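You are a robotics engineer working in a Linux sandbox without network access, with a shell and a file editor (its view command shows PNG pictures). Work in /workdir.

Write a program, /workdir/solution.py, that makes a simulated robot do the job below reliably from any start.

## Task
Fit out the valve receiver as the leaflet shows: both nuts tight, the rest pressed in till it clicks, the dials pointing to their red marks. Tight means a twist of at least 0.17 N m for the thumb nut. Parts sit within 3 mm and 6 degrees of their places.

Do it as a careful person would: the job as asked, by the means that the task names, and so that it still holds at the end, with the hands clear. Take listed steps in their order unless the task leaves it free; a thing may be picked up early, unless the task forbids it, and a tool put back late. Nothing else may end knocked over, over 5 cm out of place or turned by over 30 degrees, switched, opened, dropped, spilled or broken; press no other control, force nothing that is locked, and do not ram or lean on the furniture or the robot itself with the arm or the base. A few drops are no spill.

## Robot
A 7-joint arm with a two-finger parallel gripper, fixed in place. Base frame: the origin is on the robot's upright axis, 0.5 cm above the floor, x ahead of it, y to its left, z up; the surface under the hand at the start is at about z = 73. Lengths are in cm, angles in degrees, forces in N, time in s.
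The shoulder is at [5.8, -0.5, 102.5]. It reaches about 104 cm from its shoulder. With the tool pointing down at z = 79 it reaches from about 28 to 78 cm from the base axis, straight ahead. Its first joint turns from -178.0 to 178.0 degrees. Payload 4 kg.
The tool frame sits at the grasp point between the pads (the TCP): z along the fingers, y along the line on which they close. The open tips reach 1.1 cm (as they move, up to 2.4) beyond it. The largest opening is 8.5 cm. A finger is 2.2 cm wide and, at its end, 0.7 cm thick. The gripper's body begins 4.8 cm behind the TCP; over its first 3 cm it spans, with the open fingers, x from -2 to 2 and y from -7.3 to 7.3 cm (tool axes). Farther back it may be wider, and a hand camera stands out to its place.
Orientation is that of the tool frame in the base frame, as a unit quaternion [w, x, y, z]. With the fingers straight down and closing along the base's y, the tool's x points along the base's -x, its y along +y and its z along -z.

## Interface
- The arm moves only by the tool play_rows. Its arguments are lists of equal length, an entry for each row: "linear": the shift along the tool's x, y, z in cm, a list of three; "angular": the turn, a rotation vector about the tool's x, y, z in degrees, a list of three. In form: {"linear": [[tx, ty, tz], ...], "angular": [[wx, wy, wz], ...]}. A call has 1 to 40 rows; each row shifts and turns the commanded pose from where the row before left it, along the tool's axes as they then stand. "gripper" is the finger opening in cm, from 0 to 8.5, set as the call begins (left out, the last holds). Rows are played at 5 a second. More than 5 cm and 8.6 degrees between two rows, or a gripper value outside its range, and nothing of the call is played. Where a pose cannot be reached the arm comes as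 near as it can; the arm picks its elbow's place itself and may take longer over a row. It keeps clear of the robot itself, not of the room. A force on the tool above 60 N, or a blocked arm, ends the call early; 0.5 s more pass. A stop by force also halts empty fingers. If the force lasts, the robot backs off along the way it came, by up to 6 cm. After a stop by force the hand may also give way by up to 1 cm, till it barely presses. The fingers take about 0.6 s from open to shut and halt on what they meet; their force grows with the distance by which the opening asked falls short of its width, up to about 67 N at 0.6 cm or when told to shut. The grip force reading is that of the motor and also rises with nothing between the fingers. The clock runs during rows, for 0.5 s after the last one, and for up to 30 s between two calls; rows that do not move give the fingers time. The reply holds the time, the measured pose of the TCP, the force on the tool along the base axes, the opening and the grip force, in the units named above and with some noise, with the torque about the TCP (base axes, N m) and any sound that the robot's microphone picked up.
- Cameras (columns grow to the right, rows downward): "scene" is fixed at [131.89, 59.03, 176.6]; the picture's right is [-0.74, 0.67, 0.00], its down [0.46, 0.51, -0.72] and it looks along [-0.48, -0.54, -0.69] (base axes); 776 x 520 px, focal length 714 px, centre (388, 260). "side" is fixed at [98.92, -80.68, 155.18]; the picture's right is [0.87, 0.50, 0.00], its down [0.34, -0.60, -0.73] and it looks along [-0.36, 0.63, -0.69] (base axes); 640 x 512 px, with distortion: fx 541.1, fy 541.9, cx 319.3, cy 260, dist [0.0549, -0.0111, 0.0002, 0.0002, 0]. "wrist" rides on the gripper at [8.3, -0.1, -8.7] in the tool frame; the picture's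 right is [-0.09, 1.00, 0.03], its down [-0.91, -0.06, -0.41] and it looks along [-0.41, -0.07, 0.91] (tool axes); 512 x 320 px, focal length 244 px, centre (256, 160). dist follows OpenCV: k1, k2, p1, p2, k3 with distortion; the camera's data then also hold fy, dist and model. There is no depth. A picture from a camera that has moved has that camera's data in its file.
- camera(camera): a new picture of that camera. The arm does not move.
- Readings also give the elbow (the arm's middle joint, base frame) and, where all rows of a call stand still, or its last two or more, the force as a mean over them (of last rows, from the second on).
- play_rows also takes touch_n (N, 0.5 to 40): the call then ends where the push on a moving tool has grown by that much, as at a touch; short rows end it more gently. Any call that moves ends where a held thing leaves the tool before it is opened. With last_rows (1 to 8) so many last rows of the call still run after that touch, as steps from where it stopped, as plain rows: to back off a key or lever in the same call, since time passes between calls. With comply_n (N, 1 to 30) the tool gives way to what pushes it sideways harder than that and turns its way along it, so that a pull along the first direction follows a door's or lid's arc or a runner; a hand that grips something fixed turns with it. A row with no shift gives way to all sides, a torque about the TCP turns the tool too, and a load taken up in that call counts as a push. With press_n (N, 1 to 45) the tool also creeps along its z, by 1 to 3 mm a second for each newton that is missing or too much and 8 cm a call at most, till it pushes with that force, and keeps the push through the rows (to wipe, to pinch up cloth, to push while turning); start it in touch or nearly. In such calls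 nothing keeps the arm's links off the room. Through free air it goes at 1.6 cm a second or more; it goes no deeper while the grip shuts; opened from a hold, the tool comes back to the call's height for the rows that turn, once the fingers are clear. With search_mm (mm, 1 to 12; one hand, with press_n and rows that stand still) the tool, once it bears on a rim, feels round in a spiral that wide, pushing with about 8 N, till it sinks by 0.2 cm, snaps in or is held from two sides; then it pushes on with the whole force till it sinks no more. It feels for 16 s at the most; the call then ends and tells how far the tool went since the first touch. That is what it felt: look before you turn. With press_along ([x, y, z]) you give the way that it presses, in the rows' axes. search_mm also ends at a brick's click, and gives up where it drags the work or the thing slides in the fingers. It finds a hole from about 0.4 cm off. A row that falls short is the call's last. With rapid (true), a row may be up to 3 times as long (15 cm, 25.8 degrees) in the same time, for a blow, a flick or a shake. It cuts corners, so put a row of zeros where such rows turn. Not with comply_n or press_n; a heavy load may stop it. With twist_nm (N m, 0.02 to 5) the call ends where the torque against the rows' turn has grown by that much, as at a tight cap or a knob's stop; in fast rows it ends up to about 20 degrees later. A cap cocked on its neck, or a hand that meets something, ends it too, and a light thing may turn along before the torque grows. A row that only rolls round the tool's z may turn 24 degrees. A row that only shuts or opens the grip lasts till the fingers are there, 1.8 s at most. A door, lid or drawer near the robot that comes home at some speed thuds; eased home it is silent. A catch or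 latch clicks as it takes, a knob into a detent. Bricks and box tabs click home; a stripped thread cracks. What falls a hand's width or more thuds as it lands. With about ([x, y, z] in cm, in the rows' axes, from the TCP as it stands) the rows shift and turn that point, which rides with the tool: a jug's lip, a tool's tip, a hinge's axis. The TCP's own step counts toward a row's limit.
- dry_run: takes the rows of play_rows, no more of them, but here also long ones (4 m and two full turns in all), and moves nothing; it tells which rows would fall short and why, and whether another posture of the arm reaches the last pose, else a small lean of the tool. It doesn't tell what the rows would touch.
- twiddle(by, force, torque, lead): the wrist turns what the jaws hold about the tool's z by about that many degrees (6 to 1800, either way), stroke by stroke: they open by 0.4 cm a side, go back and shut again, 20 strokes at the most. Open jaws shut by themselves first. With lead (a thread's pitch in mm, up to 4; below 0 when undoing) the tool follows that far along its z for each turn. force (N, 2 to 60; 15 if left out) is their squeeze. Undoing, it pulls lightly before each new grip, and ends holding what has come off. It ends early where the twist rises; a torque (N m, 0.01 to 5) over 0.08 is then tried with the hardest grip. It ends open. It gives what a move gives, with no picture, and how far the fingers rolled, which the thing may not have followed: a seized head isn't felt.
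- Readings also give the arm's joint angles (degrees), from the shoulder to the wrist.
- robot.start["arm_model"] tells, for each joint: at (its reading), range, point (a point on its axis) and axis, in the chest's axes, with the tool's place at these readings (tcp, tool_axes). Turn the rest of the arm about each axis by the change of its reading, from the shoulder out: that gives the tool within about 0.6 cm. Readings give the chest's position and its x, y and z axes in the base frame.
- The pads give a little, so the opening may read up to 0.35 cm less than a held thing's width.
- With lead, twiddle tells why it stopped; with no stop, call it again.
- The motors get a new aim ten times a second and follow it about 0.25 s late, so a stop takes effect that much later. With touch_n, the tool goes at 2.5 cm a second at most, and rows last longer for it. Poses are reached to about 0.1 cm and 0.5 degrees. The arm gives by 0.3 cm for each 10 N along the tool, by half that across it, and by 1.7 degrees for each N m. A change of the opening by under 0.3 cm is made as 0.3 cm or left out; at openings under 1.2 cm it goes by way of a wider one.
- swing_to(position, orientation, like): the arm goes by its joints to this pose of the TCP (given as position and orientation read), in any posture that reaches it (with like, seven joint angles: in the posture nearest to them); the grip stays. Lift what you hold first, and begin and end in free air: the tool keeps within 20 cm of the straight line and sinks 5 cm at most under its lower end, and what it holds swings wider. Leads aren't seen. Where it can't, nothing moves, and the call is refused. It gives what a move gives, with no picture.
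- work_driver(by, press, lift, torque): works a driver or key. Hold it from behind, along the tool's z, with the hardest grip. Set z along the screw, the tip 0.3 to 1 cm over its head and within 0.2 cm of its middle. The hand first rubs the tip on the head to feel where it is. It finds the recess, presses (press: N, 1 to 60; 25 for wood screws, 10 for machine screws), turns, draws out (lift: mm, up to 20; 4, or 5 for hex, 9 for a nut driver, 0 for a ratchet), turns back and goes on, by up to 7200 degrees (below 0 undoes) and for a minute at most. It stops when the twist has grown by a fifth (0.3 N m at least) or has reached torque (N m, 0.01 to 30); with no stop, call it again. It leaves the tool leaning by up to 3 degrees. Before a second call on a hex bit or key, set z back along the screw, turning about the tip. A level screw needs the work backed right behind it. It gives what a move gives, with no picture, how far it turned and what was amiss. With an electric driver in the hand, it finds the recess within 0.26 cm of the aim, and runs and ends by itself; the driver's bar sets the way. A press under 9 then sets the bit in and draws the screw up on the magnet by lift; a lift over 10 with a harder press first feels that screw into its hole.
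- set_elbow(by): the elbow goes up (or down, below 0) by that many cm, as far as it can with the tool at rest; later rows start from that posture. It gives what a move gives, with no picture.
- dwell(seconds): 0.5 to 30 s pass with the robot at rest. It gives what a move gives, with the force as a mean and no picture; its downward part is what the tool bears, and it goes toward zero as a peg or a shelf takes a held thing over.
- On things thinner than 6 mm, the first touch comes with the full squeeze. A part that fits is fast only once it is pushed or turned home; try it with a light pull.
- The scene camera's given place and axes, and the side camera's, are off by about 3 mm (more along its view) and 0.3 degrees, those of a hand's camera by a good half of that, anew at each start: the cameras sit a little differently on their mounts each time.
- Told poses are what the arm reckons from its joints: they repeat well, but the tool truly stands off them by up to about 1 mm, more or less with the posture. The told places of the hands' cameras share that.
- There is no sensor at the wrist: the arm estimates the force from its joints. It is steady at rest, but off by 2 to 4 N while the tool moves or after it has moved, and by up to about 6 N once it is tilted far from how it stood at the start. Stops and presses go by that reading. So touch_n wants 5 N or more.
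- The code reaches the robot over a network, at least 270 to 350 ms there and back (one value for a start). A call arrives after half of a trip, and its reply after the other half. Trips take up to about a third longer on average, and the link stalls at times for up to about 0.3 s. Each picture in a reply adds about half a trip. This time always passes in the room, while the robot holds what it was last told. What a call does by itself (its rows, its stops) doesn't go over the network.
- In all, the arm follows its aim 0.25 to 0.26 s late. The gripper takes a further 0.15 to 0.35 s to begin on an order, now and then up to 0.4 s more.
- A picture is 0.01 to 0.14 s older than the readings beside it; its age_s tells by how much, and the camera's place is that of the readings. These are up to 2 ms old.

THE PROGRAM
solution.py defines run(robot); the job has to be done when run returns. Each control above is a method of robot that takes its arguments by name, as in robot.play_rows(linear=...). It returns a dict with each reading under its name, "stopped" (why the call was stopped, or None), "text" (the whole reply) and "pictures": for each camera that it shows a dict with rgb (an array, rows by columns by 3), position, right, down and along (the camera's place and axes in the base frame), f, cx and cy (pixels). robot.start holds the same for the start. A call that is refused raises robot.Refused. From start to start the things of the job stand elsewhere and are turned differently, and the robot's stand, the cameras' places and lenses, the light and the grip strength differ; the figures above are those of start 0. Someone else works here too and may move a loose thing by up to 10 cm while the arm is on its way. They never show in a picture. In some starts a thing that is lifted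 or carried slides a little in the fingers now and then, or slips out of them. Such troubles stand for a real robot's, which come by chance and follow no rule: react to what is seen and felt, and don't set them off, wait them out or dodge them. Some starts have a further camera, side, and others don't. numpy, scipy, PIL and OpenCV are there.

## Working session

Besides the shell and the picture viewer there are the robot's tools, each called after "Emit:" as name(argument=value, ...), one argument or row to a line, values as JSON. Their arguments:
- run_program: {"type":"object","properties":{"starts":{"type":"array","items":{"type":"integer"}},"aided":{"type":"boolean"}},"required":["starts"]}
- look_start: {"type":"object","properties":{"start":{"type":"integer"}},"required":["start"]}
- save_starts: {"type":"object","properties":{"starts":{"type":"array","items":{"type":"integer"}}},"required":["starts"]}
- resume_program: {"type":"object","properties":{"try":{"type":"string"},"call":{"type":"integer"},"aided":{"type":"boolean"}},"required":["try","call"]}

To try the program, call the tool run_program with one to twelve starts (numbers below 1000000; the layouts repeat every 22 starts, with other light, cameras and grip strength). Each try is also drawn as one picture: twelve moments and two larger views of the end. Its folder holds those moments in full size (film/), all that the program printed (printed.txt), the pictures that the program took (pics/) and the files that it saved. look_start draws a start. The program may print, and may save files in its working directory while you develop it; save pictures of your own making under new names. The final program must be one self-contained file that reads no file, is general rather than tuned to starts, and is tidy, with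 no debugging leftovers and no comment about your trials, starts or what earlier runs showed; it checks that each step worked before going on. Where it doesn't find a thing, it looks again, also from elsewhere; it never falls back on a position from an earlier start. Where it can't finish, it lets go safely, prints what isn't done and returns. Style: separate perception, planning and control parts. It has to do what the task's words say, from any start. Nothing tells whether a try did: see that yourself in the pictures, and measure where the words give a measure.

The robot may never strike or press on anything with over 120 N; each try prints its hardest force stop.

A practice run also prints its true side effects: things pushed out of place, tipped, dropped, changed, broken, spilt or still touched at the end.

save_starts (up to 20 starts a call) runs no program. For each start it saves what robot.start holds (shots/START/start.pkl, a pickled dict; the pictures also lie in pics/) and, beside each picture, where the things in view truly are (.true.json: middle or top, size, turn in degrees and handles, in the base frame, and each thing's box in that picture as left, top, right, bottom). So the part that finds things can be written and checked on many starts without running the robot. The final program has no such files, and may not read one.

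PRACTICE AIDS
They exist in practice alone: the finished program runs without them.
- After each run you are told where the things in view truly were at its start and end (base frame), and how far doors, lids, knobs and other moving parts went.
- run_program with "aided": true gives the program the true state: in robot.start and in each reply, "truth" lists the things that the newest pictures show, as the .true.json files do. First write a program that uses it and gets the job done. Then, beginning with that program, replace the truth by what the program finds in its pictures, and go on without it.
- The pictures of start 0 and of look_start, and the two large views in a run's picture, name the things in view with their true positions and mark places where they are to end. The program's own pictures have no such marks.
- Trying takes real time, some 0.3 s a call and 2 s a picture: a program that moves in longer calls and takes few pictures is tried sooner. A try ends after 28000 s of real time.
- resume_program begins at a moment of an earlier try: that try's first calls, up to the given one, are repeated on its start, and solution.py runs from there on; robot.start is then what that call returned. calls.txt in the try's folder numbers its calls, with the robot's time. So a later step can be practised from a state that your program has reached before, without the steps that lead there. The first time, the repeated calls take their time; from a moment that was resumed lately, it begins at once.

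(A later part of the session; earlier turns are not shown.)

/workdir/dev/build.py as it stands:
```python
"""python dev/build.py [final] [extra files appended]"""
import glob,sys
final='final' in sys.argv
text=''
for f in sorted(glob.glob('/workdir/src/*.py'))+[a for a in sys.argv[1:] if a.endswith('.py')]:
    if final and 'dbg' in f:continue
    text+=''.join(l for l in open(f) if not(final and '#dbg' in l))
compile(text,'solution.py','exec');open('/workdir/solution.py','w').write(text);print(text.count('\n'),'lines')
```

```bash
cd /workdir && cp -r src tmp/src_run040 && python dev/build.py final && python dev/lint.py; wc solution.py; cat tmp/x.py
```

```text
2792 lines
odd attrs {'Refused', 'query', 'swing_to', 'equations', 'play_rows'}
long lines []
  2792  17301 143849 solution.py
CAP, ONLY = 1500, (3,4,7,8)
```

```bash
cd /workdir && sed -n 1,420p solution.py
```

```text
"""Fits out the valve receiver. Lengths are in cm, angles in degrees, forces in N."""
from contextlib import contextmanager, suppress
from copy import copy
from dataclasses import dataclass, field, replace
from functools import cache, cached_property
from itertools import product
from operator import itemgetter

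import cv2
import numpy as np
from scipy.ndimage import gaussian_filter
from scipy.spatial import ConvexHull, cKDTree
from scipy.spatial.transform import Rotation

cv2.setNumThreads(1)

# ======================================================================================
# Geometry
# ======================================================================================

X, Y, Z = np.eye(3)
first = itemgetter(0)


def norm(v):
    return np.linalg.norm(v, axis=-1)


def unit(v):
    return v / np.maximum(norm(v), 1e-9)[..., None]


def dot(a, b):
    return np.einsum("...i,...i->...", a, b)


def turn(vector):
    """The matrix (or matrices) of a rotation vector in degrees."""
    return Rotation.from_rotvec(vector, degrees=True).as_matrix()


def turn_vector(matrix):
    return Rotation.from_matrix(matrix).as_rotvec(degrees=True)


def angle_between(a, b):
    return np.degrees(np.arccos(np.clip(dot(unit(a), unit(b)), -1, 1)))


def turn_onto(a, b):
    """The smallest rotation that takes direction a to direction b."""
    return turn(unit(np.cross(a, b)) * angle_between(a, b))


def heading(v):
    return np.degrees(np.arctan2(v[1], v[0]))


def level(angle):
    """The horizontal unit vector with this heading."""
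    return turn(Z * angle)[:, 0]


def wrap(angle, period=360):
    return (angle + period / 2) % period - period / 2


def corners(bounds):
    """The eight corners of a box given by its lowest and highest one."""
    return np.array(list(product(*np.transpose(bounds))))


def spread_directions(count):
    """Unit vectors spread evenly over the sphere."""
    z = (2 * np.arange(count) + 1) / count - 1
    spin = np.arange(count) * np.pi * (3 - np.sqrt(5))
    return np.c_[np.sqrt(1 - z ** 2) * np.cos(spin), np.sqrt(1 - z ** 2) * np.sin(spin), z]


def even_picks(weights, count):
    """Indices drawn evenly in proportion to the weights."""
    total = np.cumsum(weights)
    return np.searchsorted(total, (np.arange(count) + 0.5) / count * total[-1])


DIRECTIONS = spread_directions(160)
SKETCH = 60


class Pose:
    """A rigid placement with axes R and origin t; calling it places points."""

    def __init__(self, R=np.eye(3), t=(0, 0, 0)):
        self.R, self.t = np.asarray(R, float), np.asarray(t, float)

    def __call__(self, points):
        return points @ self.R.T + self.t

    def __matmul__(self, other):
        return type(other)(self.R @ other.R, self(other.t))

    @property
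    def inverse(self):
        return Pose(self.R.T, -self.t @ self.R)

    @property
    def axis(self):
        return self.R[..., 2]

    def shifted(self, shift):
        return type(self)(self.R, self.t + shift)

    def turned(self, R, about):
        return Pose(R @ self.R, R @ (self.t - about) + about)


class Poses(Pose):
    """A row of placements."""

    def __call__(self, points):
        return np.float32(points) @ np.float32(self.R.swapaxes(1, 2)) + np.float32(self.t[:, None])

    def __getitem__(self, index):
        return (Poses if self.t[index].ndim > 1 else Pose)(self.R[index], self.t[index])

    @classmethod
    def of(cls, poses):
        return cls(np.vstack([pose.R.reshape(-1, 3, 3) for pose in poses]), np.vstack([pose.t for pose in poses]))


class Solid:
    """A skin stretched over rings of vertices, with a material for each band between two."""

    def __init__(self, rings, materials):
        rings = np.asarray(rings, float)
        if isinstance(materials, str):
            materials = [materials] * (len(rings) - 1)
        ends = np.broadcast_to(rings.mean(1, keepdims=True), rings.shape)
        self.rings = np.concatenate([ends[:1], rings, ends[-1:]])
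        self.materials = np.array([materials[0], *materials, materials[-1]])
        self.beside = np.roll(self.rings, -1, 1)
        across = np.cross(self.beside[1:] - self.rings[:-1], self.rings[1:] - self.beside[:-1])
        self.normals, self.areas = unit(across), norm(across) / 2
        self.bounds = np.array([rings.min((0, 1)), rings.max((0, 1))])
        self.flat = norm(ends[-1, 0] - ends[0, 0]) < 0.01

    def edges(self):
        """Both ends of each edge, the normals of the two faces there, and their materials."""
        V, N = self.rings, self.normals
        M = np.repeat(self.materials[:, None], V.shape[1], 1)
        around = V[1:-1], self.beside[1:-1], N[1:], N[:-1], M[1:], M[:-1]
        along = V[:-1], V[1:], np.roll(N, 1, 1), N, M, M
        return [np.concatenate([a.reshape(-1, *a.shape[2:]), b.reshape(-1, *b.shape[2:])])
                for a, b in zip(around, along)]

    def skin(self, spacing):
        """Points spread evenly over the surface, with their normals and materials."""
        total = np.cumsum(self.areas)
        marks = np.arange(0.5, total[-1] / spacing ** 2) * spacing ** 2
        face = np.searchsorted(total, marks)
        band, side = np.unravel_index(face, self.areas.shape)
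        u = ((total[face] - marks) / self.areas[band, side])[:, None]
        v = np.arange(len(face)) * 0.618034 % 1
        low, high = (norm(self.beside[band + k, side] - self.rings[band + k, side]) for k in (0, 1))
        v = (v * (low + high) / (low + np.sqrt(low ** 2 + v * (high ** 2 - low ** 2)) + 1e-9))[:, None]
        a, b = (self.rings[band + k, side] * u + self.beside[band + k, side] * (1 - u) for k in (0, 1))
        return a * (1 - v) + b * v, self.normals[band, side], self.materials[band]

    def convex_pieces(self):
        """For each band, the planes (normal, offset) that enclose it."""
        V = self.rings
        step = max(1, V.shape[1] // 12)
        for k in range(1, len(V) - 2):
            lids = [unit(np.cross(V[j, 1] - V[j, 0], V[j, 2] - V[j, 1])) for j in (k, k + 1)]
            if (V[k + 1].mean(0) - V[k].mean(0)) @ lids[0] > 0.05:
                normals = np.vstack([self.normals[k, ::step], -lids[0], lids[1]])
                yield np.c_[normals, dot(normals, np.vstack([V[k, ::step], V[k, 0], V[k + 1, 0]]))]


def box(material, size, foot=(0, 0, 0), R=np.eye(3)):
    """A block that stands on the point foot."""
    outline = np.array([[1, 1, 0], [-1, 1, 0], [-1, -1, 0], [1, -1, 0]]) * np.array(size) / 2
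    return Solid(Pose(R, foot)(np.array([outline, outline + Z * size[2]])), material)


def circle(radius, sides):
    angles = np.arange(sides) * 2 * np.pi / sides
    return np.c_[np.cos(angles), np.sin(angles), 0 * angles] * radius * (1 + 2.5 / sides ** 2)


def lathe(materials, profile, foot=(0, 0, 0), R=np.eye(3), sides=None):
    """A turned shape, from (radius, height) pairs going up."""
    sides = sides or (24 if max(radius for radius, _ in profile) > 0.5 else 12)
    return Solid(Pose(R, foot)(np.array([circle(r, sides) + Z * z for r, z in profile])), materials)


def disc(material, radius, centre, R=np.eye(3), sides=None):
    """A flat round mark or the mouth of a hole."""
    return lathe(material, [(radius, 0), (radius, 0.004)], centre, R, sides)


class Shape:
    """A rigid body made of solids: what a camera sees of it and what a hand may hit."""

    def __init__(self, solids, scale=1.0, spacing=0.25):
        self.solids = [Solid(s.rings[1:-1] * scale, list(s.materials[1:-1])) for s in solids]
        self.scale, self.spacing = scale, spacing * scale
        self.vertices = np.vstack([s.rings.reshape(-1, 3) for s in self.solids])
        self.bounds = np.array([self.vertices.min(0), self.vertices.max(0)])
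        self.middle = self.bounds.mean(0)
        self.radius = norm(self.vertices - self.middle).max()
        pieces = [piece for s in self.solids for piece in s.convex_pieces()]
        self.planes = np.vstack(pieces).astype(np.float32)
        self.first_planes = np.cumsum([0] + [len(piece) for piece in pieces[:-1]])
        self.edges = [np.concatenate(column) for column in zip(*(s.edges() for s in self.solids))]

    def skin(self, spacing):
        """Points on the surface, with their normals and materials; flat marks cover what they lie on."""
        points, normals, materials = map(np.concatenate, zip(*(s.skin(spacing) for s in self.solids)))
        keep = np.ones(len(points), bool)
        for mark in (s for s in self.solids if s.flat):
            middle = mark.bounds.mean(0)
            near = np.flatnonzero(norm(points - middle) < norm(mark.rings[1] - middle).max())
            under = (np.abs(points[near] - middle) < mark.bounds[1] - middle + 0.08).all(1)
            keep[near[under & (materials[near] != mark.materials[0])]] = False
        return points[keep], normals[keep], materials[keep]

    @cached_property
    def cloud(self):
        return np.vstack([self.vertices] + [s.skin(self.spacing / 3)[0] for s in self.solids if not s.flat])

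    @cached_property
    def patches(self):
        """For each of the DIRECTIONS, surface points that face it, and their materials.

        Small patches of a material get more than their share of the points.
        """
        points, normals, materials = self.skin(self.radius / 50)
        names = sorted(set(materials) - {"hole"})
        groups = [np.flatnonzero(materials == name) for name in names]
        chosen = np.concatenate([group[(np.arange(160) * 0.754878 % 1 * len(group)).astype(int)] for group in groups])
        labels = np.repeat(np.arange(len(names)), 160)
        shares = np.array([len(group) ** 0.6 for group in groups])[labels]
        points, picks = points[chosen], []
        for direction in DIRECTIONS:
            weights = shares * np.maximum(normals[chosen] @ direction, 0)
            weights[weights > 0] *= ~self.hides(points[weights > 0], direction * 1e3)
            picks.append(even_picks(weights, 70))
        return points[picks].astype(np.float32), labels[picks], names

    @cached_property
    def sketches(self):
        """For each of the DIRECTIONS, the starts and then the ends of SKETCH pieces of the outline."""
        sketches = []
        for direction in DIRECTIONS:
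            points, spans, _, crease = self.outline(direction * 1e3)
            pick = even_picks(norm(np.cross(spans, direction)) * np.where(crease, 0.3, 1), SKETCH)
            sketches.append(np.vstack([points[pick], points[pick] + spans[pick]]))
        return np.array(sketches, np.float32)

    @cached_property
    def hulls(self):
        """Clouds of vertices whose convex hulls make up the body."""
        return [s.rings[k:k + 3].reshape(-1, 3) for s in self.solids if not s.flat
                for k in range(1, len(s.rings) - 2, 2)]

    def holds(self, points, margin=0.0):
        """Whether each point lies in the body, or within the margin of it."""
        outside = points @ self.planes[:, :3].T - self.planes[:, 3]
        return np.maximum.reduceat(outside, self.first_planes, 1).min(1) < margin

    def hides(self, points, eye):
        """Whether the body lies between each point and the eye."""
        depth = self.planes[:, 3] - 0.015 - points.astype(np.float32) @ self.planes[:, :3].T
        rate = (eye - points).astype(np.float32) @ self.planes[:, :3].T
        crossing = depth / np.where(rate == 0, 1e-9, rate)
        enter = np.maximum.reduceat(np.where(rate < 0, crossing, 0), self.first_planes, 1)
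        leave = np.minimum.reduceat(np.where(rate >= 0, crossing, 1), self.first_planes, 1)
        return (enter < leave).any(1)

    def outline(self, eye):
        """Short pieces of the edges seen from the eye: middles, spans and the material left of each."""
        start, end, left, right, left_material, right_material = self.edges
        sees_left, sees_right = dot(left, eye - start) > 0, dot(right, eye - start) > 0
        marked = (left_material != right_material) | (dot(left, right) < 0.6)
        shown = np.flatnonzero((sees_left != sees_right) | (sees_left & marked))
        counts = np.ceil(norm(end[shown] - start[shown]) / self.spacing - 0.037).astype(int)
        edge = np.repeat(shown, counts)
        rank = np.arange(len(edge)) - np.repeat(np.cumsum(counts) - counts, counts)
        spans = (end[edge] - start[edge]) / np.repeat(counts, counts)[:, None]
        points = start[edge] + spans * (rank[:, None] + 0.5)
        spans *= np.where(sees_left[edge], 1, -1)[:, None]
        materials = np.where(sees_left, left_material, right_material)[edge]
        crease = (sees_left & sees_right & (left_material == right_material))[edge]
        seen = ~self.hides(points, eye)
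        return points[seen], spans[seen], materials[seen], crease[seen]

# ======================================================================================
# What the hand, the cabinet and the parts look like
# ======================================================================================

# The ranges of hue, saturation and value in which each material shows.
ANY_HUE = (0, 360)
COLOURS = {
    "amber": [((27, 50), (0.55, 1), (0.5, 1))],
    "beech": [((22, 55), (0.2, 0.6), (0.4, 1))],
    "black": [((-20, 70), (0, 0.58), (0, 0.38)), (ANY_HUE, (0, 0.25), (0, 0.38)), (ANY_HUE, (0, 1), (0, 0.08))],
    "blue": [((206, 235), (0.35, 0.9), (0.3, 1))],
    "brass": [((25, 55), (0.6, 1), (0.25, 1)), ((30, 65), (0.25, 1), (0.8, 1)),
              (ANY_HUE, (0, 0.4), (0.98, 1))],
    "brown": [((0, 29), (0.45, 0.95), (0.12, 0.48))],
    "gold": [((33, 56), (0.55, 0.95), (0.4, 1))],
    "green": [((92, 145), (0.33, 0.8), (0.15, 0.85))],
    "maroon": [((-12, 18), (0.52, 1), (0.2, 0.78))],
    "mirror": [((-20, 70), (0, 0.6), (0, 0.26)), (ANY_HUE, (0, 0.25), (0, 0.35)), (ANY_HUE, (0, 1), (0, 0.15))],
    "orange": [((15, 40), (0.55, 1), (0.5, 1)), ((12, 30), (0.42, 1), (0.85, 1))],
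    "purple": [((250, 325), (0.2, 1), (0.1, 1))],
    "red": [((-12, 15), (0.6, 1), (0.35, 1))],
    "silver": [(ANY_HUE, (0, 0.18), (0.3, 1))],
    "steel": [(ANY_HUE, (0, 0.4), (0.22, 1))],
    "table": [((10, 62), (0.2, 0.85), (0.4, 1))],
    "teal": [((150, 202), (0.3, 0.85), (0.2, 0.9))],
    "walnut": [((10, 50), (0.3, 0.9), (0.1, 0.6))],
    "white": [(ANY_HUE, (0, 0.3), (0.5, 1))],
    "yellow": [((22, 45), (0.48, 0.88), (0.3, 0.9))],
}


def tip_reach(opening):
    """How far the finger tips stand beyond the TCP."""
    return np.sqrt(33.05 - (opening / 2 - 0.57) ** 2) - 3.3


def finger_blocks(opening):
    """Both fingers as boxes (low corner, high corner) in the tool frame."""
    side, tip = opening / 2, tip_reach(opening)
    one = np.array([[[-1.1, side, tip - 3.8], [1.1, side + 0.8, tip]],
                    [[-0.7, side, tip - 3.8], [0.7, side + 1.35, tip - 0.7]],
                    [[-1.35, side + 0.3, tip - 6.0], [1.35, side + 1.9, tip - 3.7]],
                    [[-1.35, side + 0.3, tip - 6.2], [1.35, side + 3.1, tip - 4.4]]])
    return np.concatenate([one, np.sort(one * [1, -1, 1], 1)])


def body_blocks(opening):
    """The rest of the hand: finger links, housing, cable box, wrist camera and the arm's own camera."""
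    side, tip = opening / 2, tip_reach(opening)
    blocks = [(-2, 2, side + 1.4, -8, tip - 4.6), (-1.4, 1.4, 0.55 * side + 5, -8, tip - 6.2),
              (-2, 2, 0.25 * side + 6.2, -10.5, -5.6), (-3.7, 3.7, 2.2, -17, -6.6), (-2.9, 2.9, 3.9, -17, -6.6),
              (-6.5, 0, 2.1, -13, -8), (0, 10.5, 2.0, -13.5, -7.6), (0, 7.3, 4.6, -19, -13.8)]
    return np.array([[[x0, -half, z0], [x1, half, z1]] for x0, x1, half, z0, z1 in blocks])


def pad_solids(opening):
    """The pads, each a rubber sheet on a plate with rounded tip corners."""
    outline = np.array([[1.1, -3.75], [1.1, -0.3], [1.0, -0.1], [0.8, 0], [-0.8, 0], [-1.0, -0.1],
                        [-1.1, -0.3], [-1.1, -3.75]]) + [0, tip_reach(opening)]
    rings = np.array([np.c_[outline, np.full(8, opening / 2 + depth)] for depth in (0, 0.12, 0.72)])
    return [Solid(rings @ np.c_[-side * X, Z, side * Y].T, ["black", "steel"]) for side in (1, -1)]


ONE_PIN = [(0, 0)]
TWO_PINS = [(-0.8, 0), (0.8, 0)]
FOUR_PINS = list(product((-0.6, 0.6), repeat=2))


def pins(pattern):
    return [lathe("steel", [(0.08, -1.0), (0.15, -0.8), (0.15, 0)], (x, y, 0)) for x, y in pattern]


def socket(material, size, x, y, pattern, bore):
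    return [box(material, (*size, 1.2), (x, y, 0))] + [disc("hole", bore, (x + a, y + b, 1.2)) for a, b in pattern]


def square_socket(material, side, height, x, y):
    return [box(material, (side, side, height), (x, y, 0)), box("hole", (1.24, 1.24, 0.004), (x, y, height))]


def cabinet_solids():
    solids = [box("black", (29.3, 15.35, 0.3), (0, 0, -0.3)), box("walnut", (29.9, 15.9, 5.0), (0, 0, -5.3))]
    for x in (-5.5, 0, 5.5):
        solids += socket("white", (3.26, 3.26), x, 5, FOUR_PINS, 0.17)
    for x, y in ((-2.8, 0.6), (2.8, 0.6), (-11.6, 6), (-11.6, 2)):
        solids += socket("white", (3.26, 1.66), x, y, TWO_PINS, 0.17)
    solids += socket("brass", (1.8, 1.8), 7.2, -4.4, ONE_PIN, 0.17) + square_socket("brass", 3.02, 1.7, -12, -2.8)
    for x in (-5.2, 1.8):
        solids += [lathe("brass", [(0.82, 0), (0.82, 0.2)], (x, -4.4, 0)),
                   lathe("brass", [(0.28, 0.2), (0.28, 1.4)], (x, -4.4, 0))]
    solids += [lathe("brass", [(0.25, 0), (0.25, 1.7)], (12, y, 0)) for y in (-5, 5)]
    return solids + [disc("brass", 0.26, (x, y, 0.08)) for x in (-14.1, 14.1) for y in (-7.1, 7.1)]


def board_solids():
    solids = [box("teal", (71.8, 23.5, 0.8), (0, 0, -0.8)), box("beech", (0.6, 1.8, 4.2), (25.35, 7.2, 0))]
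    for x in (-32.75, -26.05, -19.35):
        solids += socket("beech", (3, 3), x, 7, FOUR_PINS, 0.2)
    for x, y in ((-32.15, -6.8), (-25.75, -6.8), (-31.45, 0), (-21.95, 0)):
        solids += socket("beech", (3, 1.8), x, y, TWO_PINS, 0.2)
    solids += socket("beech", (1.6, 1.6), -19.45, -6.8, ONE_PIN, 0.2)
    return solids + square_socket("beech", 2.6, 1.5, 19.95, 7.2)


def leaflet_solids():
    return [box("white", (42, 0.1, 29.7), (0, 0, 0.3), turn(X * -30))]


def valve_solids(colour):
    profile = [(1.3, 0), (1.3, 2.15), (1.38, 2.7), (1.8, 4.6), (1.75, 5.58), (1.53, 6.3), (0.99, 7.05), (0.25, 7.45)]
    return [lathe(["brown"] + [colour] * 3 + ["mirror"] * 3, profile)] + pins(FOUR_PINS)


def coil_solids(colour, radius):
    ring = lathe(colour, [(radius, -0.7), (radius, 0.7)], (0, 0, radius + 1), turn(X * 90), 32)
    eyes = [disc("hole", radius - 1.25, (0, -0.7 * side, radius + 1), turn(X * 90 * side)) for side in (1, -1)]
    return [ring, box("brown", (2.9, 1.4, 1.25))] + eyes + pins(TWO_PINS)


def condenser_solids():
    def ring(x, y, bevel, z):
        half = np.array([[x, y - bevel, z], [x - bevel, y, z], [bevel - x, y, z], [-x, y - bevel, z]])
        return np.vstack([half, half * [-1, -1, 1]])
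```

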